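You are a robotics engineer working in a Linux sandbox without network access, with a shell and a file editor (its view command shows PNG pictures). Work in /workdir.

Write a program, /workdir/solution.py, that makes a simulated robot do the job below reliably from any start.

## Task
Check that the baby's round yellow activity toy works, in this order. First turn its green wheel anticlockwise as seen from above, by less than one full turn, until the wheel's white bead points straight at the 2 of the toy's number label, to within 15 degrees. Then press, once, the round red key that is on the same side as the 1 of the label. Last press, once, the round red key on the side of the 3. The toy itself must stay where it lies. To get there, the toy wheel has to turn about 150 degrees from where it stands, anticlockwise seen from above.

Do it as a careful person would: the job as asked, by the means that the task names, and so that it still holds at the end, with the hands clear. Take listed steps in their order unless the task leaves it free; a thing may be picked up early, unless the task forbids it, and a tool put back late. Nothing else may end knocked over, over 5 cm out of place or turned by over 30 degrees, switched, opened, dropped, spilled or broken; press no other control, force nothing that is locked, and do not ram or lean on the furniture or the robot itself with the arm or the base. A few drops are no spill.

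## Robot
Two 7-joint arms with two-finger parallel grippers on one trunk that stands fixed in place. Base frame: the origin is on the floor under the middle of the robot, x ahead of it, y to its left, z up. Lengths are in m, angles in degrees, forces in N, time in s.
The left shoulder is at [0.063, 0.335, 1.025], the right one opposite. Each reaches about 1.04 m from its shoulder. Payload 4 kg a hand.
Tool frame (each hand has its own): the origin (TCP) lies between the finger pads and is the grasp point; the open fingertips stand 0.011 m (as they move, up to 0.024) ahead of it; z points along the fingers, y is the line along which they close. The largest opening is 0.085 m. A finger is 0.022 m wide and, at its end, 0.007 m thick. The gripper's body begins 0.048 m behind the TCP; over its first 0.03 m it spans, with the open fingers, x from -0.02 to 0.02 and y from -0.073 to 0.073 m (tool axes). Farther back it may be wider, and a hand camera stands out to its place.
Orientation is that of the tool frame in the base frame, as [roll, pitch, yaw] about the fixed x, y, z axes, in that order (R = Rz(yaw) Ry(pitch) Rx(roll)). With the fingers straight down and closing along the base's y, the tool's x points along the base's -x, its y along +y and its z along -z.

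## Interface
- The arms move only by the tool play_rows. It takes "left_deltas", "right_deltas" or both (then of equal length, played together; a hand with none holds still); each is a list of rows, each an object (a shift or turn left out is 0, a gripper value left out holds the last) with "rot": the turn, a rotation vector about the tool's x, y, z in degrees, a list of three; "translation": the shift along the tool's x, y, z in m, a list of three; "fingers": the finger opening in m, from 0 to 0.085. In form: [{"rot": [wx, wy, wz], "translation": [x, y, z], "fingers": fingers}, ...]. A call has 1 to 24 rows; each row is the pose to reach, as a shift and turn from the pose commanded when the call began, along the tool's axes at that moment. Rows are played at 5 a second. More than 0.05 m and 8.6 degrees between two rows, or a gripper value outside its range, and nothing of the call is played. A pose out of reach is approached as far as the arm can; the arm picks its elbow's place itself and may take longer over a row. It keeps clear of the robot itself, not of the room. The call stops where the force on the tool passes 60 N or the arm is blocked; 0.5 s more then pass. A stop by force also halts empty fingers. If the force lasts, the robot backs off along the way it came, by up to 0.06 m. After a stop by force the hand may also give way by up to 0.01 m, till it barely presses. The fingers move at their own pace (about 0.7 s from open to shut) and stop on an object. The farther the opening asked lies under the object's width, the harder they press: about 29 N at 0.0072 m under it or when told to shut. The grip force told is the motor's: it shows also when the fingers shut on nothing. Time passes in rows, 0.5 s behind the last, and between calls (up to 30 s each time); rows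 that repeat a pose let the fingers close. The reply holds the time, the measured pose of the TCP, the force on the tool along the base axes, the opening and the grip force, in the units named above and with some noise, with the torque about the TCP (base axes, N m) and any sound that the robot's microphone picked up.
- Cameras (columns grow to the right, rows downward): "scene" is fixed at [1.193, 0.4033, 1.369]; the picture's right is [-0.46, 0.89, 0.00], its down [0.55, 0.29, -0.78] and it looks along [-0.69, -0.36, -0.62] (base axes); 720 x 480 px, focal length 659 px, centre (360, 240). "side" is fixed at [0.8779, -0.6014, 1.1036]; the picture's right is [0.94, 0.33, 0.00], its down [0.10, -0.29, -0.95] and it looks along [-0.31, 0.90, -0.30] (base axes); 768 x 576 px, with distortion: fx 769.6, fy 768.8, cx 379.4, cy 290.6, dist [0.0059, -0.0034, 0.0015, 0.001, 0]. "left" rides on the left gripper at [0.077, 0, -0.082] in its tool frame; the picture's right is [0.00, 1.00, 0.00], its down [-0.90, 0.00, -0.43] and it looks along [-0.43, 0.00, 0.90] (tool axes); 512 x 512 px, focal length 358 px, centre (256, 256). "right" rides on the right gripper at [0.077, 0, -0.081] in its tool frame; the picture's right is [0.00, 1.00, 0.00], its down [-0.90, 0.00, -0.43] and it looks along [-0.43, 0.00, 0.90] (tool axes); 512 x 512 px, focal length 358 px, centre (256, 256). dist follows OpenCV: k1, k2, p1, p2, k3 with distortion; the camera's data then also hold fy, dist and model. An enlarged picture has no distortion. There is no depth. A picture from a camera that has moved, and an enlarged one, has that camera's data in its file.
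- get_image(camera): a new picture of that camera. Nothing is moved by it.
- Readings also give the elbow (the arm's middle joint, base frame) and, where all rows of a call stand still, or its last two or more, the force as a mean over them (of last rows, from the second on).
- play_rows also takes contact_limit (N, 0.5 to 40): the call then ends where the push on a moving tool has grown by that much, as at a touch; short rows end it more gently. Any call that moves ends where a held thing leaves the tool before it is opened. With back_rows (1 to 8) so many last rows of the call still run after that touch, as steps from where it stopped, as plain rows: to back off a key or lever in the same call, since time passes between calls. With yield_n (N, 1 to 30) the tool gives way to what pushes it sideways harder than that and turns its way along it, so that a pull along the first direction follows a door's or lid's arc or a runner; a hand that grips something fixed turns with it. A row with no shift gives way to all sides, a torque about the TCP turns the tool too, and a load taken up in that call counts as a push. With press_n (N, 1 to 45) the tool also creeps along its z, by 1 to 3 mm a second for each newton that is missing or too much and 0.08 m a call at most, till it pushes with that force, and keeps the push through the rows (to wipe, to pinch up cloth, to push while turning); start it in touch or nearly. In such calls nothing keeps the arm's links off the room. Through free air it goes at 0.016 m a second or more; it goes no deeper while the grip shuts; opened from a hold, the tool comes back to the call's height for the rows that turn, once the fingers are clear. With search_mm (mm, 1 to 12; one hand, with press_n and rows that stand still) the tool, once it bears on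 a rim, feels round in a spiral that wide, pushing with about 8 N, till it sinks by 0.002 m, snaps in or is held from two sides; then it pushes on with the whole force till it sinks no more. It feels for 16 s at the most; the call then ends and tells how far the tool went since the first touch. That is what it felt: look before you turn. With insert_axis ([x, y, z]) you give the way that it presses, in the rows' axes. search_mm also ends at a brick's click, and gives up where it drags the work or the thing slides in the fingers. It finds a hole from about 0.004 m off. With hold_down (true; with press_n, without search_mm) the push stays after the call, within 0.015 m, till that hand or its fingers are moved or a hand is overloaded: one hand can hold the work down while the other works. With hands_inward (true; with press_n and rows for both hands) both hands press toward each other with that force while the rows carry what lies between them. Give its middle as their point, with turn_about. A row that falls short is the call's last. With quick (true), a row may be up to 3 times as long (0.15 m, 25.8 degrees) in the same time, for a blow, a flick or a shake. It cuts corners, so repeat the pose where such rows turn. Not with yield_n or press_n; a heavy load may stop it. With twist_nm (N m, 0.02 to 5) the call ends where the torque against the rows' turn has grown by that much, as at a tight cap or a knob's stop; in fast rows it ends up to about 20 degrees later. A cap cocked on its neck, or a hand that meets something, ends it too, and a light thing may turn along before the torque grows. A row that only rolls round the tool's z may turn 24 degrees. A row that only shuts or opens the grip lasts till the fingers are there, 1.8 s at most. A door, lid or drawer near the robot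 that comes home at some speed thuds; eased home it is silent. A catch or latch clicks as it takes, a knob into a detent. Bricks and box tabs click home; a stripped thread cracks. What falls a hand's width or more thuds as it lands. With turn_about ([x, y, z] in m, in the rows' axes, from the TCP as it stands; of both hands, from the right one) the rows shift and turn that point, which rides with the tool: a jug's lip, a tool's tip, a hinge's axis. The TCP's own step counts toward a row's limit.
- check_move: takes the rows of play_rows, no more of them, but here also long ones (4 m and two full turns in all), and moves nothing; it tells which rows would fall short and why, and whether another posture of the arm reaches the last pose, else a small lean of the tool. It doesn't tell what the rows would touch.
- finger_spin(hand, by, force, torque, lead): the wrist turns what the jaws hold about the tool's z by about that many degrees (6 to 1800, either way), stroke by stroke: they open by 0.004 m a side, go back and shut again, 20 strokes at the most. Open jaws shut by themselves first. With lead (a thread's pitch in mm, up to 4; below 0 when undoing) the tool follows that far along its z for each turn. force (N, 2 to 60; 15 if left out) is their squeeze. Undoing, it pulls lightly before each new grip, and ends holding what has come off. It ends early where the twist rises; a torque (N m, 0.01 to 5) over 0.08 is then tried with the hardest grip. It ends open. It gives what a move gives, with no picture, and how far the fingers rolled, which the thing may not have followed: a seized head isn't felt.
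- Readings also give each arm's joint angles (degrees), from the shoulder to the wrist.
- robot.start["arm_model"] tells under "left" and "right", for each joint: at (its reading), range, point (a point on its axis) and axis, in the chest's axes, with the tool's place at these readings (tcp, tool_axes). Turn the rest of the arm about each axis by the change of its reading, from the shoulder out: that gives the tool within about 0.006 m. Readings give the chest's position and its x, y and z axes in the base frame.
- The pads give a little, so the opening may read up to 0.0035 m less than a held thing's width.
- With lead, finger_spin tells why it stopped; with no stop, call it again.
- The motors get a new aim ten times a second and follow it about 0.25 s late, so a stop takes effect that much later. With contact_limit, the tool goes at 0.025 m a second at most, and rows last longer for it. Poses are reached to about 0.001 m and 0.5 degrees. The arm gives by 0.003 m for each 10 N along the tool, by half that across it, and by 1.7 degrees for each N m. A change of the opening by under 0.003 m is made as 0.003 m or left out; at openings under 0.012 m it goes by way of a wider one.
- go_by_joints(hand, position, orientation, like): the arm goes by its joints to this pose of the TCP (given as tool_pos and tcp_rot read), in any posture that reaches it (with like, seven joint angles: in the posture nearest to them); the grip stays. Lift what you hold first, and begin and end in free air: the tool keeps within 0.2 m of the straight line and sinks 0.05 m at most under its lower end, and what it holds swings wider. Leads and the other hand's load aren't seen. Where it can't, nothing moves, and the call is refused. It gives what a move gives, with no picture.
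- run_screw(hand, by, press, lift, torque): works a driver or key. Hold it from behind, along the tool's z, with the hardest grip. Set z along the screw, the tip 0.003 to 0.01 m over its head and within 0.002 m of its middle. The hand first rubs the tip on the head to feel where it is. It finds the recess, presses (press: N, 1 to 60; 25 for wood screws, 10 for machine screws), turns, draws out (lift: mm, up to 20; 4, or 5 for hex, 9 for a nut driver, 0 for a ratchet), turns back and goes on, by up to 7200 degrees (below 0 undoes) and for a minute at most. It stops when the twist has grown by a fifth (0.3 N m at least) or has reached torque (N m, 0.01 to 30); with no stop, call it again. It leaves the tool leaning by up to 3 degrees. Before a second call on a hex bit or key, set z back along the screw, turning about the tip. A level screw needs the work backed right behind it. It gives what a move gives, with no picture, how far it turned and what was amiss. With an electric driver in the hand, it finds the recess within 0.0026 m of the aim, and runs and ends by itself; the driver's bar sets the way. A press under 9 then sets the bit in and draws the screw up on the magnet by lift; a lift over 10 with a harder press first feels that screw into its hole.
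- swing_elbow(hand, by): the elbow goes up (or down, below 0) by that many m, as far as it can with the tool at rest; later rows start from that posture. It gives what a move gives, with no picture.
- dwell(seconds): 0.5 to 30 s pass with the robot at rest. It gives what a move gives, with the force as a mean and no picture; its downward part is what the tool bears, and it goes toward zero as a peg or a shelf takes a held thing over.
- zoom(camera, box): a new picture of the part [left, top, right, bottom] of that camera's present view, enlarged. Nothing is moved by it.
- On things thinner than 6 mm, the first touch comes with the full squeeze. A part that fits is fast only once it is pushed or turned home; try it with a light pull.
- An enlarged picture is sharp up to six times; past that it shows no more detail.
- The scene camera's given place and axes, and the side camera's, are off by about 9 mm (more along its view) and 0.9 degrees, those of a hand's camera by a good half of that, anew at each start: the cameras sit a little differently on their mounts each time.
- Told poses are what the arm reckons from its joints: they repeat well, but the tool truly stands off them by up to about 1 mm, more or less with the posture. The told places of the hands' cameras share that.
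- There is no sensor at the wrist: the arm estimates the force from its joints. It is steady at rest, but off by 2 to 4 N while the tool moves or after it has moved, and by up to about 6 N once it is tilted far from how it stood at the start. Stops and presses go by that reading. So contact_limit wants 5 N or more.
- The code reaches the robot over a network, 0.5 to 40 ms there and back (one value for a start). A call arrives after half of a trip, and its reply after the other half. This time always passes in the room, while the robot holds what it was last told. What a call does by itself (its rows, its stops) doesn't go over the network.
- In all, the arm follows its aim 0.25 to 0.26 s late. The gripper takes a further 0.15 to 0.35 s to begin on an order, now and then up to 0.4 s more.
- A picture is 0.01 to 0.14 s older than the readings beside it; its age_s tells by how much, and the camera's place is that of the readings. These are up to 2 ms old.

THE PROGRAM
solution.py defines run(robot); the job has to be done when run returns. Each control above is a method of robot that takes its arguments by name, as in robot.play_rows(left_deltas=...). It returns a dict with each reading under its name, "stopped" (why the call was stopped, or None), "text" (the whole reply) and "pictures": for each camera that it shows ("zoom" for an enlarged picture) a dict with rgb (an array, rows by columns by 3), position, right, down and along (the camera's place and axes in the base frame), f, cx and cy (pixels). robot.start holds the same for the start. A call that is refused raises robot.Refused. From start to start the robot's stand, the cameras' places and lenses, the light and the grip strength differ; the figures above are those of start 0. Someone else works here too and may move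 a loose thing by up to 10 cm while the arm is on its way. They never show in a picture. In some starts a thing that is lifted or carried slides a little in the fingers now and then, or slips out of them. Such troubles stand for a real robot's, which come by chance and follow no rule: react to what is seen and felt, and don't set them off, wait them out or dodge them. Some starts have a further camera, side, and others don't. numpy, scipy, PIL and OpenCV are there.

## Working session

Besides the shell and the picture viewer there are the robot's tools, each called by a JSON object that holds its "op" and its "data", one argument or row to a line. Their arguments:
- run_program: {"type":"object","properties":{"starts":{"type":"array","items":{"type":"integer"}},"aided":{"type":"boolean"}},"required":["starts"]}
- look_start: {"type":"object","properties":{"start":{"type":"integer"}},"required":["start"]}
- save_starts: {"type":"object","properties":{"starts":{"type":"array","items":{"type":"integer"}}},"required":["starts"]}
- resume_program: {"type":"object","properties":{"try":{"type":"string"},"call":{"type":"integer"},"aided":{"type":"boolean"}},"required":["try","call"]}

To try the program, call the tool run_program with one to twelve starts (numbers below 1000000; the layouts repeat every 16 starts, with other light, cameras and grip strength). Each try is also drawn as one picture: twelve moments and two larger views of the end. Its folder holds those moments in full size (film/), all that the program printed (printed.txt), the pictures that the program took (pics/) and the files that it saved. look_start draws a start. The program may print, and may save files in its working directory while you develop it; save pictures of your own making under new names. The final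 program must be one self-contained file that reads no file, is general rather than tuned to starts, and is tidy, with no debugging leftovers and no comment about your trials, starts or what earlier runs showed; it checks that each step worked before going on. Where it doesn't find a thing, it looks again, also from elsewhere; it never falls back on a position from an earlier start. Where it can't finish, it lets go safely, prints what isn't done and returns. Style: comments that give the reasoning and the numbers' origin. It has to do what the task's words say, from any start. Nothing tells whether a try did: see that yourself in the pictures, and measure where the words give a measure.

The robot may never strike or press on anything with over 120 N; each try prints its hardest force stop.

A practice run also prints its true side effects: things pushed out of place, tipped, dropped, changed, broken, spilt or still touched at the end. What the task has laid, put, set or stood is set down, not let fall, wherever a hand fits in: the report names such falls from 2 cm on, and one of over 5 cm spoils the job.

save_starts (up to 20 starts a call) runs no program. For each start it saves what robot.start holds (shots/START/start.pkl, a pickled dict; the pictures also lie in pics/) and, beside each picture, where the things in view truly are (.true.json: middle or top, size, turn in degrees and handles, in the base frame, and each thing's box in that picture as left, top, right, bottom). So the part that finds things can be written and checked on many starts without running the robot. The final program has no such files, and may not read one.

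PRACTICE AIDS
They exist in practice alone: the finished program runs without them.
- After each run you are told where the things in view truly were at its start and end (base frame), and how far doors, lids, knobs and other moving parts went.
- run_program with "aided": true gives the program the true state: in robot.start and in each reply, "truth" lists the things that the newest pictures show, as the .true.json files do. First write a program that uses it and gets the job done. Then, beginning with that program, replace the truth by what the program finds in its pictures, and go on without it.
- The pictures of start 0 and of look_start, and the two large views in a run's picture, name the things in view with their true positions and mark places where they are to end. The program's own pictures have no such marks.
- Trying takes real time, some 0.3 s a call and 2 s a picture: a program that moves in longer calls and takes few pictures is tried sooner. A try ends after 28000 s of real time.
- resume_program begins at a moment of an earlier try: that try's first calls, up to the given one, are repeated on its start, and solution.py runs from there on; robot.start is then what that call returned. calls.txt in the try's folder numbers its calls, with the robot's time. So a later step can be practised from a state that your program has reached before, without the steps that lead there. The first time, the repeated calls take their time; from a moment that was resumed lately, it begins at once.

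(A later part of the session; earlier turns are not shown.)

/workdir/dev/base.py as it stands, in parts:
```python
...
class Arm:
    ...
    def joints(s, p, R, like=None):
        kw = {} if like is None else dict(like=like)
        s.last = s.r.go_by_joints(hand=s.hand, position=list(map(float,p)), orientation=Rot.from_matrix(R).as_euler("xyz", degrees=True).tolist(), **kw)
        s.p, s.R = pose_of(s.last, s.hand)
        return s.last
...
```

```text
straddle t 24.9 pos [8.671e-01 6.000e-04 7.767e-01] err mm [-0.3 -0.1 -0.8] rot err [ 0.06 -0.06  0.55] F [-1.1, -1.1, 1.3] T [0.19, -0.01, 0.25] open 0.0662 0.1 q [11.0, 79.9, -27.4, 26.8, 8.9, 45.3, 33.5] stop None {}
    [('toy wheel', [0.868, 0.0, 0.759], 60.0), ('left toy key', [0.832, 0.045, 0.754], -0.0), ('right toy key', [0.832, -0.045, 0.754], -0.0), ('baby activity toy', [0.87, 0.0, 0.736], -90.0)]
key t 28.8 pos [0.8275 0.0469 0.8094] err mm [-0.1  0.1 -0.6] rot err [-0.11  0.16  0.18] F [0.7, -0.2, 1.4] T [0.15, 0.18, 0.1] open 0.0 35.1 q [16.3, 62.2, -7.6, 58.7, 9.3, 24.6, -2.6] stop None {}
    [('toy wheel', [0.868, 0.0, 0.759], 60.0), ('left toy key', [0.832, 0.045, 0.754], -0.0), ('right toy key', [0.832, -0.045, 0.754], -0.0), ('baby activity toy', [0.87, 0.0, 0.736], -90.0)]

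start 11: the program ran to its end; ended at 27 s after 21 calls; force stops 0; side effects: none; picture: runs/005_start11/film.png
truly, at the start (base frame, m): toy wheel middle [0.868, 0.0, 0.759], turned to 60.0 degrees (shut 0.0, open 180.0); left toy key middle [0.832, 0.045, 0.754], slid to -0.0 (shut 0.0, open 0.003); right toy key middle [0.832, -0.045, 0.754], slid to -0.0 (shut 0.0, open 0.003)
truly, at the end (base frame, m): toy wheel middle [0.868, 0.0, 0.759], turned to 60.0 degrees (shut 0.0, open 180.0); left toy key middle [0.832, 0.045, 0.754], slid to -0.0 (shut 0.0, open 0.003); right toy key middle [0.832, -0.045, 0.754], slid to -0.0 (shut 0.0, open 0.003); baby activity toy middle [0.87, 0.0, 0.736], turned -90.0 degrees
truly, parts that move: toy wheel turns from 0 (shut) to 180 (open) degrees: 60 at the start, 60 to 60 on the way, 60 at the end; left toy key slides from 0 (shut) to 3 (open) mm: -0 at the start, -0 to -0 on the way, -0 at the end; right toy key slides from 0 (shut) to 3 (open) mm: -0 at the start, -0 to -0 on the way, -0 at the end
5, 0.754], -0.0), ('baby activity toy', [0.87, 0.0, 0.736], -90.0)]
view 0 55 t 15.2 pos [0.8024 0.0251 0.8146] err mm [-0.3 -2.1  0.4] rot err [0.06 0.3  0.31] F [-0.7, -1.0, 0.1] T [-0.02, 0.29, 0.05] open 0.0853 0.1 q [18.0, 59.1, -7.3, 83.8, -10.2, -17.9, 15.1] stop None {}
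    [('toy wheel', [0.868, 0.0, 0.759], 60.0), ('left toy key', [0.832, 0.045, 0.754], -0.0), ('right toy key', [0.832, -0.045, 0.754], -0.0), ('baby activity toy', [0.87, 0.0, 0.736], -90.0)]
view -35 35 t 17.3 pos [0.8415 0.0388 0.834 ] err mm [-1.  -1.3 -1.1] rot err [-0.26  0.22 -0.04] F [-0.9, -1.4, 0.1] T [0.44, 0.13, 0.08] open 0.0853 0.0 q [3.3, 74.3, -37.0, 32.6, 11.1, 52.2, 45.7] stop None {}
    [('toy wheel', [0.868, 0.0, 0.759], 60.0), ('left toy key', [0.832, 0.045, 0.754], -0.0), ('right toy key', [0.832, -0.045, 0.754], -0.0), ('baby activity toy', [0.87, 0.0, 0.736], -90.0)]
hover 25 t 19.7 pos [ 0.8668 -0.001   0.7982] err mm [-0.3 -1.  -0.3] rot err [-0.25  0.09  0.22] F [-0.8, -0.1, 1.0] T [-0.05, 0.35, -0.01] open 0.0664 0.1 q [29.9, 76.2, 8.8, 27.2, 12.7, 47.3, -39.0] stop None {}
    [('toy wheel', [0.868, 0.0, 0.759], 60.0), ('left toy key', [0.832, 0.045, 0.754], -0.0), ('right toy key', [0.832, -0.045, 0.754], -0.0), ('baby activity toy', [0.87, 0.0, 0.736], -90.0)]
hover -25 t 21.8 pos [ 0.8671 -0.0012  0.7976] err mm [-0.3 -1.9 -0.9] rot err [-0.15  0.31  0.07] F [-0.9, -0.6, -1.2] T [0.16, 0.04, 0.29] open 0.0664 0.1 q [11.3, 79.0, -27.6, 24.8, 8.4, 48.4, 33.6] stop None {}
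    [('toy wheel', [0.868, 0.0, 0.759], 60.0), ('left toy key', [0.832, 0.045, 0.754], -0.0), ('right toy key', [0.832, -0.045, 0.754], -0.0), ('baby activity toy', [0.87, 0.0, 0.736], -90.0)]
straddle t 23.7 pos [8.669e-01 5.000e-04 7.772e-01] err mm [-0.5 -0.2 -0.3] rot err [-0.22  0.24  0.17] F [0.1, -2.4, -1.3] T [0.56, 0.01, 0.26] open 0.0664 0.2 q [10.9, 80.2, -27.6, 26.0, 8.3, 46.0, 34.2] stop None {}
    [('toy wheel', [0.868, 0.0, 0.759], 60.0), ('left toy key', [0.832, 0.045, 0.754], -0.0), ('right toy key', [0.832, -0.045, 0.754], -0.0), ('baby activity toy', [0.87, 0.0, 0.736], -90.0)]
key t 27.2 pos [0.8276 0.0463 0.8097] err mm [-0.  -0.5 -0.3] rot err [-0.15  0.28  0.02] F [0.8, -0.4, -0.6] T [0.0, 0.26, 0.16] open 0.0 19.1 q [16.3, 62.3, -7.6, 58.3, 9.0, 25.1, -2.2] stop None {}
    [('toy wheel', [0.868, 0.0, 0.759], 60.0), ('left toy key', [0.832, 0.045, 0.754], -0.0), ('right toy key', [0.832, -0.045, 0.754], -0.0), ('baby activity toy', [0.87, 0.0, 0.736], -90.0)]

start 12: the program ran to its end; ended at 25 s after 21 calls; force stops 0; side effects: none; picture: runs/005_start12/film.png
truly, at the start (base frame, m): toy wheel middle [0.868, 0.0, 0.759], turned to 60.0 degrees (shut 0.0, open 180.0); left toy key middle [0.832, 0.045, 0.754], slid to -0.0 (shut 0.0, open 0.003); right toy key middle [0.832, -0.045, 0.754], slid to -0.0 (shut 0.0, open 0.003)
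truly, at the end (base frame, m): toy wheel middle [0.868, 0.0, 0.759], turned to 60.0 degrees (shut 0.0, open 180.0); left toy key middle [0.832, 0.045, 0.754], slid to -0.0 (shut 0.0, open 0.003); right toy key middle [0.832, -0.045, 0.754], slid to -0.0 (shut 0.0, open 0.003); baby activity toy middle [0.87, 0.0, 0.736], turned -90.0 degrees
truly, parts that move: toy wheel turns from 0 (shut) to 180 (open) degrees: 60 at the start, 60 to 60 on the way, 60 at the end; left toy key slides from 0 (shut) to 3 (open) mm: -0 at the start, -0 to -0 on the way, -0 at the end; right toy key slides from 0 (shut) to 3 (open) mm: -0 at the start, -0 to -0 on the way, -0 at the end
2, -0.045, 0.754], -0.0), ('baby activity toy', [0.87, 0.0, 0.736], -90.0)]
view 0 55 t 14.2 pos [0.8034 0.028  0.8146] err mm [0.7 0.8 0.4] rot err [ 0.05 -0.02 -0.02] F [-0.6, 2.4, 1.8] T [0.18, 0.08, -0.35] open 0.0853 0.1 q [17.0, 59.3, -8.4, 84.0, -9.7, -18.4, 15.9] stop None {}
    [('toy wheel', [0.868, 0.0, 0.759], 60.0), ('left toy key', [0.832, 0.045, 0.754], -0.0), ('right toy key', [0.832, -0.045, 0.754], -0.0), ('baby activity toy', [0.87, 0.0, 0.736], -90.0)]
view -35 35 t 16.3 pos [0.843  0.0406 0.8347] err mm [ 0.5  0.5 -0.4] rot err [-0.34 -0.02 -0.12] F [-0.2, 1.0, 1.8] T [0.36, 0.03, -0.14] open 0.0853 0.0 q [3.0, 74.4, -37.3, 32.7, 11.3, 52.0, 46.1] stop None {}
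    [('toy wheel', [0.868, 0.0, 0.759], 60.0), ('left toy key', [0.832, 0.045, 0.754], -0.0), ('right toy key', [0.832, -0.045, 0.754], -0.0), ('baby activity toy', [0.87, 0.0, 0.736], -90.0)]
hover 25 t 18.6 pos [8.682e-01 8.000e-04 7.985e-01] err mm [1.1 0.8 0. ] rot err [-0.09  0.1  -0.16] F [0.6, 1.2, 0.9] T [0.2, -0.02, -0.19] open 0.0664 0.1 q [29.6, 76.2, 8.5, 27.2, 12.8, 47.2, -38.3] stop None {}
    [('toy wheel', [0.868, 0.0, 0.759], 60.0), ('left toy key', [0.832, 0.045, 0.754], -0.0), ('right toy key', [0.832, -0.045, 0.754], -0.0), ('baby activity toy', [0.87, 0.0, 0.736], -90.0)]
hover -25 t 20.7 pos [8.682e-01 8.000e-04 7.987e-01] err mm [0.8 0.1 0.2] rot err [-0.28 -0.14 -0.06] F [0.8, 1.2, 0.3] T [0.03, 0.14, -0.12] open 0.0664 0.0 q [10.9, 78.7, -27.9, 25.6, 8.6, 47.6, 34.0] stop None {}
    [('toy wheel', [0.868, 0.0, 0.759], 60.0), ('left toy key', [0.832, 0.045, 0.754], -0.0), ('right toy key', [0.832, -0.045, 0.754], -0.0), ('baby activity toy', [0.87, 0.0, 0.736], -90.0)]
straddle t 21.9 pos [8.680e-01 8.000e-04 7.779e-01] err mm [0.6 0.1 0.4] rot err [-0.15 -0.13 -0.11] F [-0.1, 1.0, 1.2] T [0.07, 0.08, 0.0] open 0.0664 0.1 q [10.9, 80.2, -27.8, 26.0, 8.5, 45.8, 34.6] stop None {}
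    [('toy wheel', [0.868, 0.0, 0.759], 60.0), ('left toy key', [0.832, 0.045, 0.754], -0.0), ('right toy key', [0.832, -0.045, 0.754], -0.0), ('baby activity toy', [0.87, 0.0, 0.736], -90.0)]
key t 25.4 pos [0.8285 0.047  0.81  ] err mm [0.9 0.2 0. ] rot err [-0.19 -0.03 -0.02] F [0.1, -0.1, 1.1] T [0.43, 0.13, -0.17] open 0.0 35.4 q [16.2, 62.2, -7.6, 58.7, 9.1, 24.4, -2.2] stop None {}
    [('toy wheel', [0.868, 0.0, 0.759], 60.0), ('left toy key', [0.832, 0.045, 0.754], -0.0), ('right toy key', [0.832, -0.045, 0.754], -0.0), ('baby activity toy', [0.87, 0.0, 0.736], -90.0)]
```

```bash
cd /workdir; python3 -c "
import pickle, numpy as np, cv2
from PIL import Image
ims=[]
for i in range(1,13):
    d=pickle.load(open(f'runs/005_start{i}/views.pkl','rb'))
    for k in (2,4,6):
        im=cv2.resize(d[k]['pic']['rgb'][100:500,56:456],(300,300),interpolation=cv2.INTER_AREA)
        cv2.putText(im,f'{i}',(5,25),0,0.8,(255,0,0),2)
        ims.append(im)
Image.fromarray(np.vstack([np.hstack(ims[r*6:r*6+6]) for r in range(6)])).save('pics/a.png')
d=pickle.load(open(f'runs/005_start5/views.pkl','rb'))
ims=[cv2.resize(v['pic']['rgb'],(340,340),interpolation=cv2.INTER_AREA) for v in d]
Image.fromarray(np.vstack([np.hstack(ims[r*3:r*3+3]) for r in range(3)])).save('pics/b.png')
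"
```

```text
(no output)
```

View /workdir/pics/a.png

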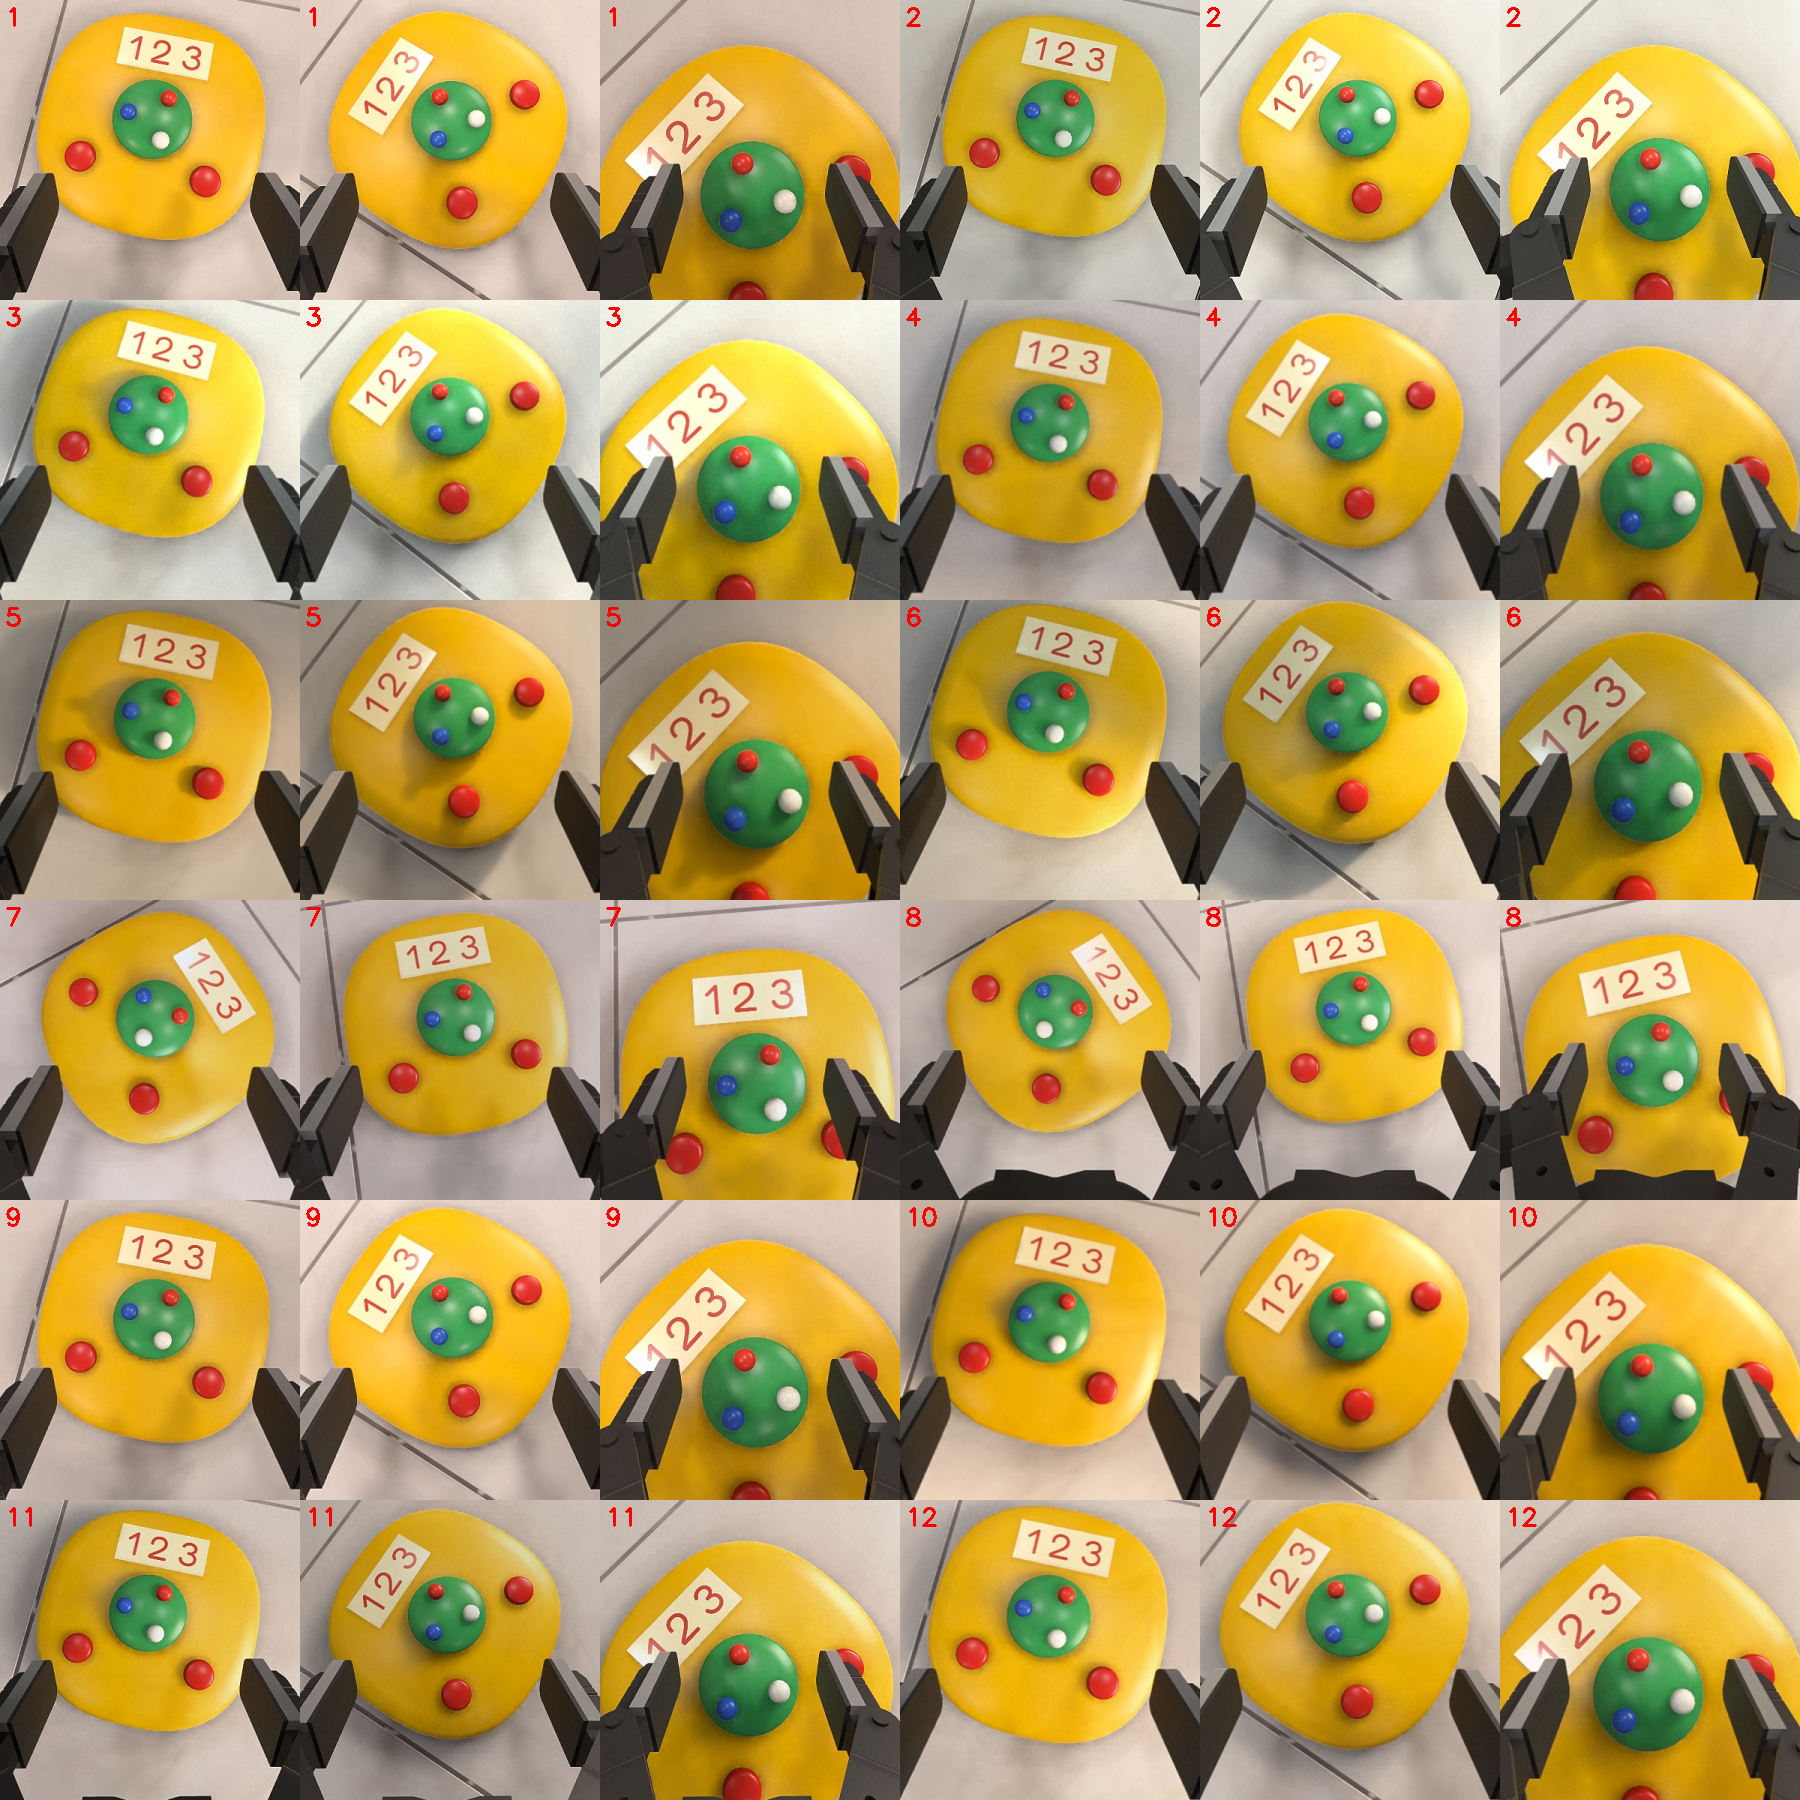

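View /workdir/pics/b.png

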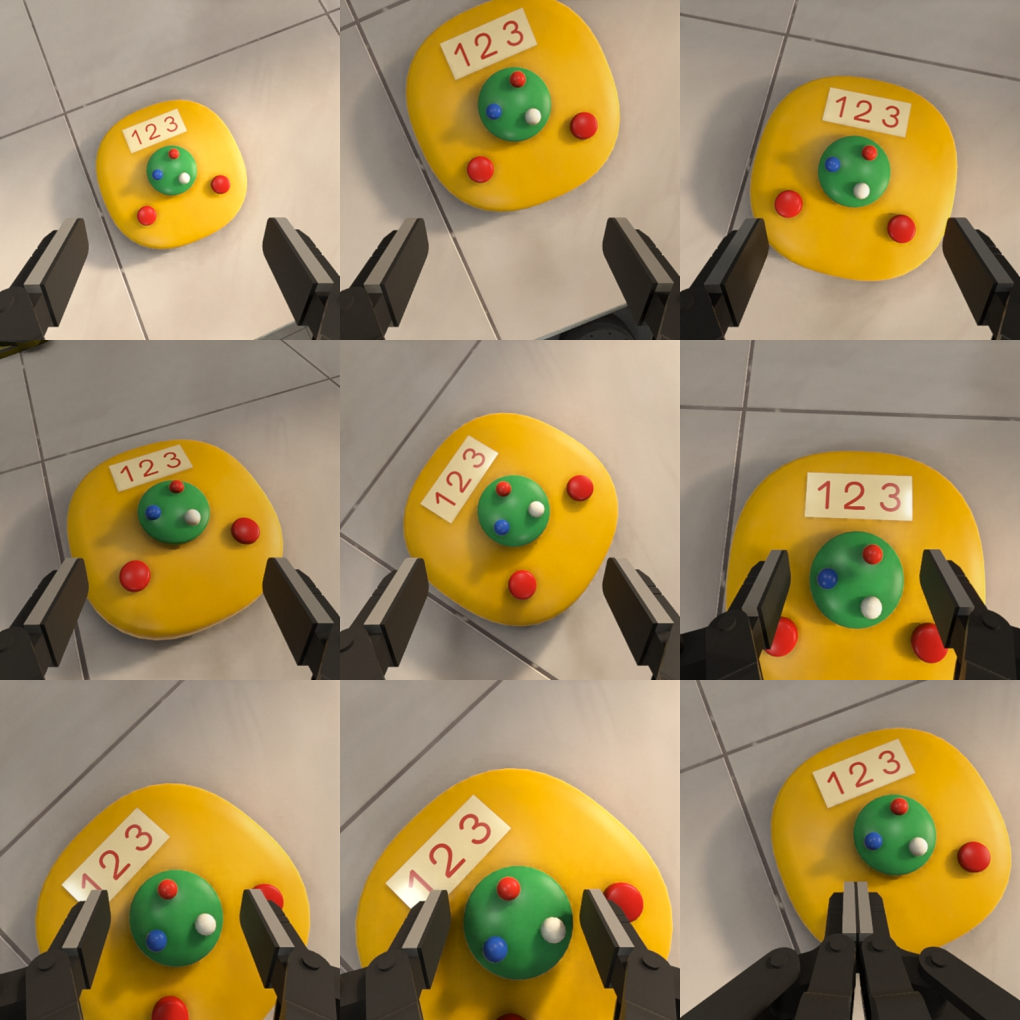

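```bash
cd /workdir; cat > dev/vision.py <<'EOF'
import cv2
import numpy as np
from scipy.optimize import least_squares
from scipy.spatial.transform import Rotation

UP = np.array([0.0, 0.0, 1.0])

# The toy's sizes (m), measured in close pictures. Heights count from its yellow top.
WHEEL_RADIUS = 0.028
WHEEL_RIM = 0.0045      # middle of the rim, which is the outline that a camera sees
KEY_RADIUS = 0.011
KEY_RIM = 0.003
KEY_TOP = 0.0055
KEY_TRAVEL = 0.003
BEAD_ORBIT = 0.017      # from the wheel's axis to a bead's middle
BEAD_RADIUS = 0.0055
BEAD_HEIGHT = 0.012
TOY_RADIUS = 0.088


def bearing(v):
    """Direction of a vector seen from above, in degrees anticlockwise from the base's x."""
    return float(np.degrees(np.arctan2(v[1], v[0])))


def toward(angle):
    """The level unit vector with that bearing."""
    return np.array([np.cos(np.radians(angle)), np.sin(np.radians(angle)), 0.0])


def wrap(angle):
    return (angle + 180.0) % 360.0 - 180.0


class View:
    """A picture and its pinhole camera. `mount_error` is a shift (m) and a turn (rad) in the
    camera's own axes, by which it truly stands off its told place."""

    def __init__(self, picture, mount_error=np.zeros(6)):
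        self.picture = picture
        self.rgb = picture["rgb"]
        told = np.column_stack([picture["right"], picture["down"], picture["along"]])
        self.position = picture["position"] + told @ mount_error[:3]
        self.axes = told @ Rotation.from_rotvec(mount_error[3:]).as_matrix()
        self.focal = np.array([picture["f"], picture.get("fy", picture["f"])])
        self.centre = np.array([picture["cx"], picture["cy"]]) - 0.5   # as an array index

    def to_pixels(self, points):
        local = (np.asarray(points) - self.position) @ self.axes
        return local[..., :2] / local[..., 2:] * self.focal + self.centre

    def to_level(self, pixels, z):
        """Where the rays through these pixels meet the level plane at height z."""
        flat = (np.asarray(pixels, float) - self.centre) / self.focal
        rays = np.concatenate([flat, np.ones_like(flat[..., :1])], axis=-1) @ self.axes.T
        return self.position + rays * (z - self.position[2]) / rays[..., 2:]

    def from_above(self, middle, up_bearing, half_width, half_height, step=0.0004):
        """The level patch round `middle` as seen from straight above, and each pixel's place."""
        across, down = np.meshgrid(np.arange(-half_width, half_width, step), np.arange(-half_height, half_height, step))
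        places = middle + across[..., None] * toward(up_bearing - 90) - down[..., None] * toward(up_bearing)
        pixels = self.to_pixels(places).astype(np.float32)
        return cv2.remap(self.rgb, pixels[..., 0], pixels[..., 1], cv2.INTER_LINEAR), places


def colours(rgb):
    """Masks by hue and saturation, which shade and exposure leave nearly alone."""
    hue, sat, val = cv2.split(cv2.cvtColor(cv2.GaussianBlur(rgb, (0, 0), 0.7), cv2.COLOR_RGB2HSV))
    lit = val > 30
    return {"green": lit & (sat > 45) & (hue > 42) & (hue < 92),
            "yellow": lit & (sat > 90) & (hue > 13) & (hue < 36),
            "red": lit & (sat > 90) & ((hue < 10) | (hue > 168)),
            "blue": lit & (sat > 90) & (hue > 98) & (hue < 130),
            "pale": (val > 70) & (sat < 105)}


def outlines(mask, least_area):
    """Outer outlines of the mask's blobs, the largest first."""
    found = cv2.findContours(mask.astype(np.uint8), cv2.RETR_EXTERNAL, cv2.CHAIN_APPROX_NONE)[0]
    return sorted((c[:, 0] for c in found if cv2.contourArea(c) >= least_area), key=cv2.contourArea, reverse=True)


def filled(outline, shape):
    return cv2.fillConvexPoly(np.zeros(shape, np.uint8), cv2.convexHull(outline), 1)


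def grown(mask, pixels):
    return cv2.dilate(mask.astype(np.uint8), cv2.getStructuringElement(cv2.MORPH_ELLIPSE, (2 * pixels + 1,) * 2)) > 0


def wheel_outline(masks):
    """The wheel is the green blob that lies within yellow; other green things don't."""
    for outline in outlines(masks["green"], 120):
        disc = filled(outline, masks["green"].shape)
        ring = grown(disc, 3 + int(0.08 * np.sqrt(disc.sum()))) & ~grown(disc, 2)
        if masks["yellow"][ring].mean() > 0.45 and masks["green"][disc > 0].mean() > 0.4:
            return outline
    return None


def spot_wheel(view):
    """The wheel's rough place from one picture: its known width gives the distance."""
    outline = wheel_outline(colours(view.rgb))
    if outline is None:
        return None
    rays = view.to_level(outline, view.position[2] - 1.0) - view.position
    middle = (rays.min(axis=0) + rays.max(axis=0)) / 2
    width = np.ptp(rays @ toward(bearing(middle) + 90))   # across the view: the rim's height adds nothing
    return view.position + middle * 2 * WHEEL_RADIUS / width


def fit_disc(view, outline, masks, z, radius):
    """Middle of a level disc, from the part of its outline that borders on yellow (the rest may be
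    the edge of a finger in front). None unless most of a circle of about that radius is there."""
    free = grown(masks["yellow"], 3)[outline[:, 1], outline[:, 0]]
    points = view.to_level(outline[free], z)[:, :2]
    if len(points) < 30:
        return None
    fit = least_squares(lambda c: np.linalg.norm(points - c[:2], axis=1) - c[2], [*points.mean(axis=0), radius],
                        loss="cauchy", f_scale=0.0004)
    on_circle = points[np.abs(fit.fun) < 0.0012] - fit.x[:2]
    sectors = np.unique(np.degrees(np.arctan2(on_circle[:, 1], on_circle[:, 0])) // 15)
    if len(sectors) < 15 or abs(fit.x[2] - radius) > 0.15 * radius:
        return None
    return np.array([*fit.x[:2], z])


def find_keys(view, masks, wheel, top):
    """Both red keys, in anticlockwise order about the wheel, or None."""
    keys = []
    for outline in outlines(masks["red"], 150):
        key = fit_disc(view, outline, masks, top + KEY_RIM, KEY_RADIUS)
        if key is not None and WHEEL_RADIUS < np.linalg.norm(key - wheel) < TOY_RADIUS:
            keys.append(key)
    if len(keys) != 2:
        return None
    return keys if np.cross(keys[0] - wheel, keys[1] - wheel)[2] > 0 else keys[::-1]


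def find_bead(view, wheel, top):
    """Bearing of the white bead from the wheel's axis, or None. A highlight on the wheel is white
    too, so the bead is sought where the red and the blue one, a third of a turn each way, put it."""
    middle = np.array([*wheel[:2], top + BEAD_HEIGHT])
    patch, places = view.from_above(middle, 0.0, WHEEL_RADIUS, WHEEL_RADIUS)
    masks = colours(patch)
    masks["white"] = masks["pale"] & ~masks["green"]
    offsets = places - middle
    on_wheel = np.linalg.norm(offsets, axis=-1) < BEAD_ORBIT + 1.4 * BEAD_RADIUS
    bead_pixels = np.pi * (BEAD_RADIUS / np.linalg.norm(places[0, 1] - places[0, 0])) ** 2

    def blob(mask):
        found = outlines(mask & on_wheel, 0.4 * bead_pixels)
        return offsets[filled(found[0], mask.shape) > 0].mean(axis=0) if found else None

    red, blue = blob(masks["red"]), blob(masks["blue"])
    if red is None or blue is None:
        return None
    expected = BEAD_ORBIT * toward(bearing(-red - blue))
    white = blob(masks["white"] & (np.linalg.norm(offsets - expected, axis=-1) < 1.6 * BEAD_RADIUS))
    if white is None or np.linalg.norm(white - expected) > 0.7 * BEAD_RADIUS:
        return None
    # Taken from the three beads' own middle, the bearing is free of their height's parallax.
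    return bearing(white - (white + red + blue) / 3)


def glyph(ink):
    """A digit's ink, centred, scaled to one height and blurred: the dot product of two is their likeness."""
    rows, columns = np.nonzero(ink)
    scale = 28.0 / (np.ptp(rows) + 1)
    shift = 20 - scale * np.array([columns.min() + columns.max(), rows.min() + rows.max()]) / 2
    image = cv2.warpAffine(ink.astype(np.float32), np.column_stack([scale * np.eye(2), shift]), (40, 40))
    image = cv2.GaussianBlur(image, (0, 0), 2.0).ravel()
    image -= image.mean()
    return image / np.linalg.norm(image)


def read_label(view, wheel, top):
    """Places of the digits 1, 2 and 3, or None where they can't all be read."""
    patch, places = view.from_above(np.array([*wheel[:2], top]), 0.0, TOY_RADIUS, TOY_RADIUS)
    masks = colours(patch)
    reach = np.linalg.norm(places[..., :2] - wheel[:2], axis=-1)
    paper = masks["pale"] & (reach > WHEEL_RADIUS + 0.002) & (reach < TOY_RADIUS - 0.008)
    paper = cv2.morphologyEx(paper.astype(np.uint8), cv2.MORPH_OPEN, np.ones((3, 3), np.uint8))
    models = [glyph(cv2.putText(np.zeros((60, 60), np.uint8), digit, (10, 50), cv2.FONT_HERSHEY_SIMPLEX, 2, 1, 4))
              for digit in "123"]
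    for outline in outlines(paper, 4000):
        sheet = cv2.erode(filled(outline, paper.shape), np.ones((7, 7), np.uint8)) > 0
        redness = 1 - patch[..., 1] / np.maximum(patch[..., 0], 1.0)
        ink = sheet & (redness > np.median(redness[sheet]) + 0.1)
        blobs = outlines(ink, 60)
        if len(blobs) != 3:
            continue
        middles = [places[filled(blob, ink.shape) > 0].mean(axis=0) for blob in blobs]
        (_, _), (width, height), slant = cv2.minAreaRect(outline)
        slant += 90 * (height > width)
        readings = []
        for turn in (slant, slant + 180):   # the label's row may run either way
            upright = cv2.getRotationMatrix2D((len(ink) / 2,) * 2, turn, 1.0)
            order = np.argsort([upright[0, :2] @ blob.mean(axis=0) for blob in blobs])
            digits = [cv2.warpAffine(filled(blobs[i], ink.shape) & ink, upright, ink.shape) for i in order]
            readings.append((np.mean([glyph(d) @ model for d, model in zip(digits, models)]), list(order)))
        (worse, _), (better, order) = sorted(readings)
        read_label.last = (better, worse)
        if better > 0.55 and better - worse > 0.12:
            return [middles[i] for i in order]
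    return None


class Sighting:
    """What one hand picture shows of the toy, whose top lies at height `top`; a part not made out is None."""

    def __init__(self, view, top):
        self.view = view
        self.wheel = self.keys = self.bead = self.digits = None
        masks = colours(view.rgb)
        outline = wheel_outline(masks)
        if outline is not None:
            self.wheel = fit_disc(view, outline, masks, top + WHEEL_RIM, WHEEL_RADIUS)
        if self.wheel is not None:
            self.keys = find_keys(view, masks, self.wheel, top)
            self.bead = find_bead(view, self.wheel, top)
            self.digits = read_label(view, self.wheel, top)


def fit_mount(sightings):
    """The hand camera's mount error and the toy's top height that bring the wheel and the keys of all
    sightings onto the same places, and the worst miss that remains (m)."""
    pixels = [s.view.to_pixels([s.wheel, *s.keys]) for s in sightings]
    heights = np.array([[WHEEL_RIM], [KEY_RIM], [KEY_RIM]])
    spread = np.array([0.005] * 3 + [np.radians(0.5)] * 3)   # the mount's stated error

    def misses(x):
        places = np.array([View(s.view.picture, x[:6]).to_level(p, x[6] + heights) for s, p in zip(sightings, pixels)])
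        return (places - places.mean(axis=0))[..., :2].ravel()

    fit = least_squares(lambda x: np.concatenate([misses(x) / 0.0003, x[:6] / spread]),
                        [0.0] * 6 + [sightings[0].wheel[2] - WHEEL_RIM], x_scale=0.01)
    return fit.x[:6], fit.x[6], np.abs(misses(fit.x)).max()
EOF
cat > dev/t1.py <<'EOF'
import sys, pickle, os, json, time
sys.path.insert(0,'dev')
from vision import *
np.set_printoptions(precision=1, suppress=True, linewidth=200)
E={}
for i in sorted(map(int,os.listdir('shots'))):
    s=pickle.load(open(f'shots/{i}/start.pkl','rb'))
    t=np.array(json.load(open(f'shots/{i}/pics/000_scene.true.json'))['things'][0]['centre'])
    for c,p in s['pictures'].items():
        w=spot_wheel(View(p))
        E.setdefault(c,[]).append(None if w is None else (w-t)*1000)
for c,e in E.items():
    g=np.array([x for x in e if x is not None]).reshape(-1,3)
    print(c,len(g),'of',len(e), *( [g.mean(0),g.std(0),np.abs(g).max(0)] if len(g) else []))
for i in range(1,13):
    d=pickle.load(open(f'runs/005_start{i}/views.pkl','rb'))
    t=np.array(d[0]['truth'][0]['centre'])
    w=spot_wheel(View(d[0]['pic'])); top=w[2]-WHEEL_RIM
    t0=time.time()
    S=[Sighting(View(d[k]['pic']),top) for k in (0,2,4)]
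    m,top2,miss=fit_mount(S)
    print(i,'spot',(w-t)*1000,'mount',m[:3]*1000,np.degrees(m[3:]),'top %.1f miss %.2f'%((top2-0.753)*1000,miss*1000), 'time %.1f'%(time.time()-t0))
    o=[]
    for v in d:
        read_label.last=(0,0)
        s=Sighting(View(v['pic'],m),top2)
        o.append((None if s.wheel is None else (s.wheel-t)[:2]*1000, s.keys is not None, s.bead, None if s.digits is None else (bearing(s.digits[1]-s.wheel), s.digits[0][1]>s.digits[2][1]), read_label.last))
    print('   wheel',*[x[0] for x in o],'keys',''.join(str(int(x[1])) for x in o))
    print('   bead',*['-' if x[2] is None else '%.1f'%x[2] for x in o],'two',*['-' if x[3] is None else '%.1f%s'%(x[3][0],'' if x[3][1] else 'WRONG') for x in o], 'sc',*['%.2f/%.2f'%x[4] for x in o[:3]])
EOF
python3 dev/t1.py
```

```text
scene 36 of 36 [ -6.4  -3.6 -13.7] [11.5 11.5 10.2] [34.6 31.6 42.7]
right 20 of 36 [ 386.1  204.  -290.6] [424.7 269.8 310.9] [1572.3 1166.4 1161.6]
left 20 of 36 [ 323.3 -160.2 -235.6] [494.9 242.9 336. ] [2036.9 1021.6 1274.6]
side 36 of 36 [ 6.4 11.2 -3.1] [36.8 55.8 17.7] [217.1 333.2  94.4]
1 spot [-2.1  0.2 -0.9] mount [-3.4 -2.2  0.3] [-0.2  0.6  0. ] top -0.6 miss 0.14 time 0.1
   wheel [-0.4  0.1] [-0.2 -0.5] [-0.4  0.1] [ 0.4 -0.4] [-0.6 -0.1] [-0.9 -0. ] [-1.   0.4] [-0.8  0.3] [-0.5 -0.6] keys 111111000
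   bead -150.1 -150.2 -150.1 -150.3 -150.0 -150.0 -150.0 -150.0 -150.1 two 3.4 3.3 3.3 3.4 3.5 3.3 - - 3.5 sc 0.92/0.37 0.91/0.38 0.91/0.38
2 spot [-1.2 -3.1 -4. ] mount [-5.   2.4 -0.6] [0.2 0.4 0. ] top -5.6 miss 0.13 time 0.1
   wheel [-0.8  0.1] [-1.8  0.6] [-0.7  0.2] [ 1.3 -1.1] [-0.9 -0.1] [-1.7 -0.4] [-1.5  0.4] [-1.5  0.4] [-0.6 -0.5] keys 111110000
   bead -149.4 -149.6 -149.7 -149.6 -149.3 -149.6 -149.7 -149.7 -149.4 two 3.8 3.8 3.6 3.8 - 3.7 - - 3.9 sc 0.92/0.40 0.92/0.37 0.91/0.40
3 spot [ 2.8  1.8 -0.8] mount [ 0.8  1.7 -0.3] [-0.1  0.1  0. ] top -0.3 miss 0.19 time 0.1
   wheel [0.5 1.4] [0.3 1. ] [0.5 1.5] [0.4 0.9] [0.5 1.2] [-0.2  1.4] [-0.1  1.6] [0.2 1.7] [0.3 0.9] keys 111110000
   bead -149.6 -149.7 -149.9 -149.7 -149.8 -149.8 -150.0 -150.1 -149.5 two 3.5 3.5 3.3 3.5 3.5 3.3 - - 3.6 sc 0.92/0.39 0.92/0.37 0.91/0.39
4 spot [-1.3  1.5 -3.7] mount [-0.6 -1.6  0.5] [-0.1  0.4  0. ] top -3.3 miss 0.13 time 0.1
   wheel [-0.4 -0.3] [-0.5 -0.6] [-0.3 -0.3] [ 1.1 -1.3] [-0.5 -0.5] [-1.3 -1.2] [-1.2 -0.3] [-1.5 -0.2] [-0.4 -1.3] keys 111111000
   bead -149.8 -149.7 -149.6 -149.7 -149.8 -149.7 -150.0 -149.9 -149.6 two 3.6 3.5 3.7 3.7 3.7 3.6 - - 3.7 sc 0.92/0.38 0.92/0.38 0.91/0.39
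5 spot [-1.6 -3.   0.5] mount [-3.9  0.2  0.1] [0.1 0.4 0. ] top 1.3 miss 0.16 time 0.2
   wheel [-0.4 -1.5] [ 0.2 -1.6] [-0.3 -1.5] [-0.5 -1.7] [-0.5 -1.8] [-1.6 -1.6] [-1.2 -0.8] [-1.2 -0.8] [-0.3 -2.1] keys 111111000
   bead -149.8 -150.1 -150.0 -150.6 -149.9 -149.7 -149.9 -149.6 -150.1 two 3.6 3.6 3.3 3.5 3.6 3.4 - - 3.7 sc 0.92/0.38 0.92/0.38 0.91/0.39
6 spot [ 2.6 -1.   4.8] mount [ 4.3  3.5 -0.6] [ 0.2 -0.8 -0. ] top 3.7 miss 0.22 time 0.1
   wheel [ 0.5 -0.9] [ 1.4 -1.7] [ 0.6 -0.5] [-1.6 -2.2] [ 0.5 -0.9] [-0.4 -1. ] [-0.9 -1.4] [-0.7 -0.9] [ 0.5 -1.7] keys 111111000
   bead -149.7 -150.1 -149.8 -149.9 -149.8 -149.7 -149.7 -149.9 -149.8 two 3.7 3.5 3.7 3.8 3.7 3.7 - - 3.9 sc 0.92/0.39 0.92/0.39 0.92/0.38
7 spot [ 6.1 -2.8 -6.4] mount [-1.7 -4.7  0.1] [-1.2 -0.5 -0. ] top -6.3 miss 0.20 time 0.1
   wheel [3.7 0.6] [3.7 1.1] [3.4 0.7] [6.2 0.9] [3.4 0.5] [2.6 1.1] [ 4.3 -1.1] [ 4.4 -0.9] [ 3.5 -0.6] keys 111110000
   bead -150.3 -150.4 -150.5 -150.0 -150.2 -150.0 -150.0 -150.4 -149.4 two 3.1 2.8 2.8 3.0 3.3 - 3.2 3.0 3.8 sc 0.92/0.38 0.91/0.40 0.91/0.39
8 spot [ 10.3   1.4 -11.1] mount [-0.   7.7 -1.7] [-0.1 -0.5  0. ] top -11.9 miss 0.19 time 0.1
   wheel [2.1 1. ] [0.5 0.1] [2.1 1.2] [4.8 2.5] [2.2 0.9] [1.4 1.7] [1.  1.7] [1.2 1.7] [1.9 1. ] keys 111110000
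   bead -149.6 -149.6 -149.6 -149.7 -149.6 -149.6 -149.5 -149.7 -149.4 two 3.6 3.4 3.4 3.5 3.7 - 3.7 3.6 4.0 sc 0.92/0.38 0.92/0.38 0.87/0.38
9 spot [-0.5 -3.4  1.6] mount [-1.3  1.3 -0.4] [ 0.3 -0.2  0. ] top 1.7 miss 0.12 time 0.1
   wheel [ 0.6 -1.5] [ 1.1 -2. ] [ 0.6 -1.4] [ 1.  -0.8] [ 0.5 -1.7] [-0.1 -1.3] [-0.4 -0.9] [-0.1 -0.5] [ 0.5 -2.1] keys 111111000
   bead -149.9 -150.2 -150.1 -150.2 -150.0 -150.1 -150.0 -150.1 -150.1 two 3.3 3.3 3.3 3.5 3.4 3.3 - - 3.6 sc 0.92/0.38 0.92/0.37 0.92/0.37
10 spot [-2.2  1.9 -4. ] mount [-2.3 -3.2  0.3] [-0.1  0.7  0. ] top 2.1 miss 0.17 time 0.1
   wheel [-0.7 -0. ] [-0. -1.] [-0.7  0. ] [-1.1  0.7] [-0.9 -0.2] [-1.6  1.1] [-1.3  0.3] [-1.2  1.1] [-1.3 -0.3] keys 111111000
   bead -150.4 -150.7 -150.8 -151.2 -150.7 -150.5 -150.8 -150.9 -150.8 two 2.6 2.8 2.6 2.7 2.7 2.7 - - 2.8 sc 0.92/0.39 0.92/0.39 0.92/0.38
11 spot [ 5.6  0.1 -9.3] mount [-0.1  5.4 -1. ] [ 0.1  0.2 -0. ] top -5.5 miss 0.18 time 0.1
   wheel [0.5 1.3] [-2.3  2.4] [0.5 1.5] [1.8 0.4] [0.2 1.2] [-1.2  1.2] [-0.7  0.3] [0.2 2.3] [0.2 1.3] keys 111111000
   bead -149.5 -149.6 -149.6 -149.8 -149.5 -149.5 -149.8 -149.8 -149.3 two 3.8 3.8 3.7 3.8 3.8 3.7 - - 4.0 sc 0.91/0.39 0.91/0.39 0.92/0.39
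12 spot [2.5 1.  5.2] mount [ 0.   0.2 -0.2] [-0.3  0.6  0. ] top 8.1 miss 0.27 time 0.1
   wheel [-0.2 -1. ] [ 1.3 -2.2] [-0.3 -1. ] [-2.5  0. ] [-0.4 -1.2] [-1.2 -0.9] [-0.7 -0.6] [-0.4 -0.3] [-0.7 -1.5] keys 111111000
   bead -150.2 -150.3 -150.4 -150.6 -150.2 -150.2 -150.4 -150.4 -150.2 two 3.3 3.3 3.1 3.3 3.3 3.1 - - 3.3 sc 0.92/0.39 0.92/0.38 0.92/0.38
```

```bash
cd /workdir; cat > dev/t2.py <<'EOF'
import sys, pickle
sys.path.insert(0,'dev')
import vision
from vision import *
np.set_printoptions(precision=1, suppress=True, linewidth=200)
out=[]
for i in (1,2,3,4,5,6,9,10,11,12):
    d=pickle.load(open(f'runs/005_start{i}/views.pkl','rb'))
    t=np.array(d[0]['truth'][0]['centre'])
    w=spot_wheel(View(d[0]['pic'])); top=w[2]-WHEEL_RIM
    S=[Sighting(View(v['pic']),top) for v in d[:5]]
    px=[s.view.to_pixels([s.wheel,*s.keys]+list(s.digits or [s.wheel]*3)) for s in S]
    ok=np.array([[1,1,1]+[s.digits is not None]*3 for s in S],float)
    def P(x):
        h=np.array([x[6],x[7],x[7],x[8],x[8],x[8]])[:,None]
        return np.array([View(s.view.picture,x[:6]).to_level(p,h) for s,p in zip(S,px)])
    def res(x):
        pl=P(x); m=(pl*ok[...,None]).sum(0)/ok.sum(0)[:,None]
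        return np.concatenate([((pl-m)*ok[...,None])[...,:2].ravel()/3e-4, x[:3]/0.005, x[3:6]/0.009])
    f=least_squares(res,[0]*6+[0.757]*3,x_scale=0.01)
    pl=P(f.x)[0]
    # wheel radius
    v=View(S[2].view.picture,f.x[:6]); o=wheel_outline(colours(v.rgb)); r=np.linalg.norm(v.to_level(o,f.x[6])[:,:2]-P(f.x)[2][0,:2],axis=1)
    row=[*(f.x[6:]-0.753),f.x[6]-f.x[8],f.x[7]-f.x[8],np.linalg.norm(pl[1]-pl[2]),np.median(r),*(pl[0]-t)[:2]]
    out.append(row); print(i,np.array(row)*1000,f.x[:3]*1000,np.degrees(f.x[3:6]))
print(np.mean(out,0)*1000)
EOF
python3 dev/t2.py
```

```text
1 [ 6.6  2.7  1.5  5.1  1.2 89.4 27.7 -0.6  0.1] [-3.5 -2.6  1.4] [-0.2  0.6 -0.3]
2 [ 5.   1.2  0.2  4.7  0.9 90.3 28.3 -1.1  0.2] [-5.3  1.5 -5.7] [0.2 0.4 0.3]
3 [ 4.3  0.8 -0.5  4.8  1.2 90.6 28.4  0.3  1.4] [ 0.4  2.1 -0.7] [-0.1  0.2 -0.2]
4 [ 5.7  2.1  0.9  4.8  1.2 89.7 27.8 -0.6 -0.3] [-1.  -2.3 -0.6] [-0.1  0.5 -0.2]
5 [ 5.6  1.8  0.9  4.7  0.9 90.6 28.2 -0.6 -1.5] [-4.   0.5  1.8] [0.2 0.4 0.3]
6 [ 4.2  0.7 -1.   5.1  1.7 90.6 28.4  0.3 -1. ] [2.7 4.3 4.3] [ 0.2 -0.4  0.3]
9 [ 6.3  2.6  1.3  5.   1.4 90.  28.   0.3 -1.4] [-0.5  1.5  2.2] [ 0.3 -0.3 -0.5]
10 [ 4.7  1.  -0.1  4.8  1.  90.1 27.8 -0.9  0.2] [-2.1 -2.8  4.3] [-0.1  0.7 -0.8]
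11 [ 2.9 -0.9 -1.5  4.4  0.6 92.7 29.5  0.5  1.6] [ -0.1   5.8 -12.7] [ 0.3  0.1 -0. ]
12 [ 5.8  2.   0.8  5.1  1.2 90.2 28.  -0.5 -1. ] [0.  1.4 7.7] [-0.3  0.6 -0.4]
[ 5.1  1.4  0.3  4.8  1.1 90.4 28.2 -0.3 -0.2]
```

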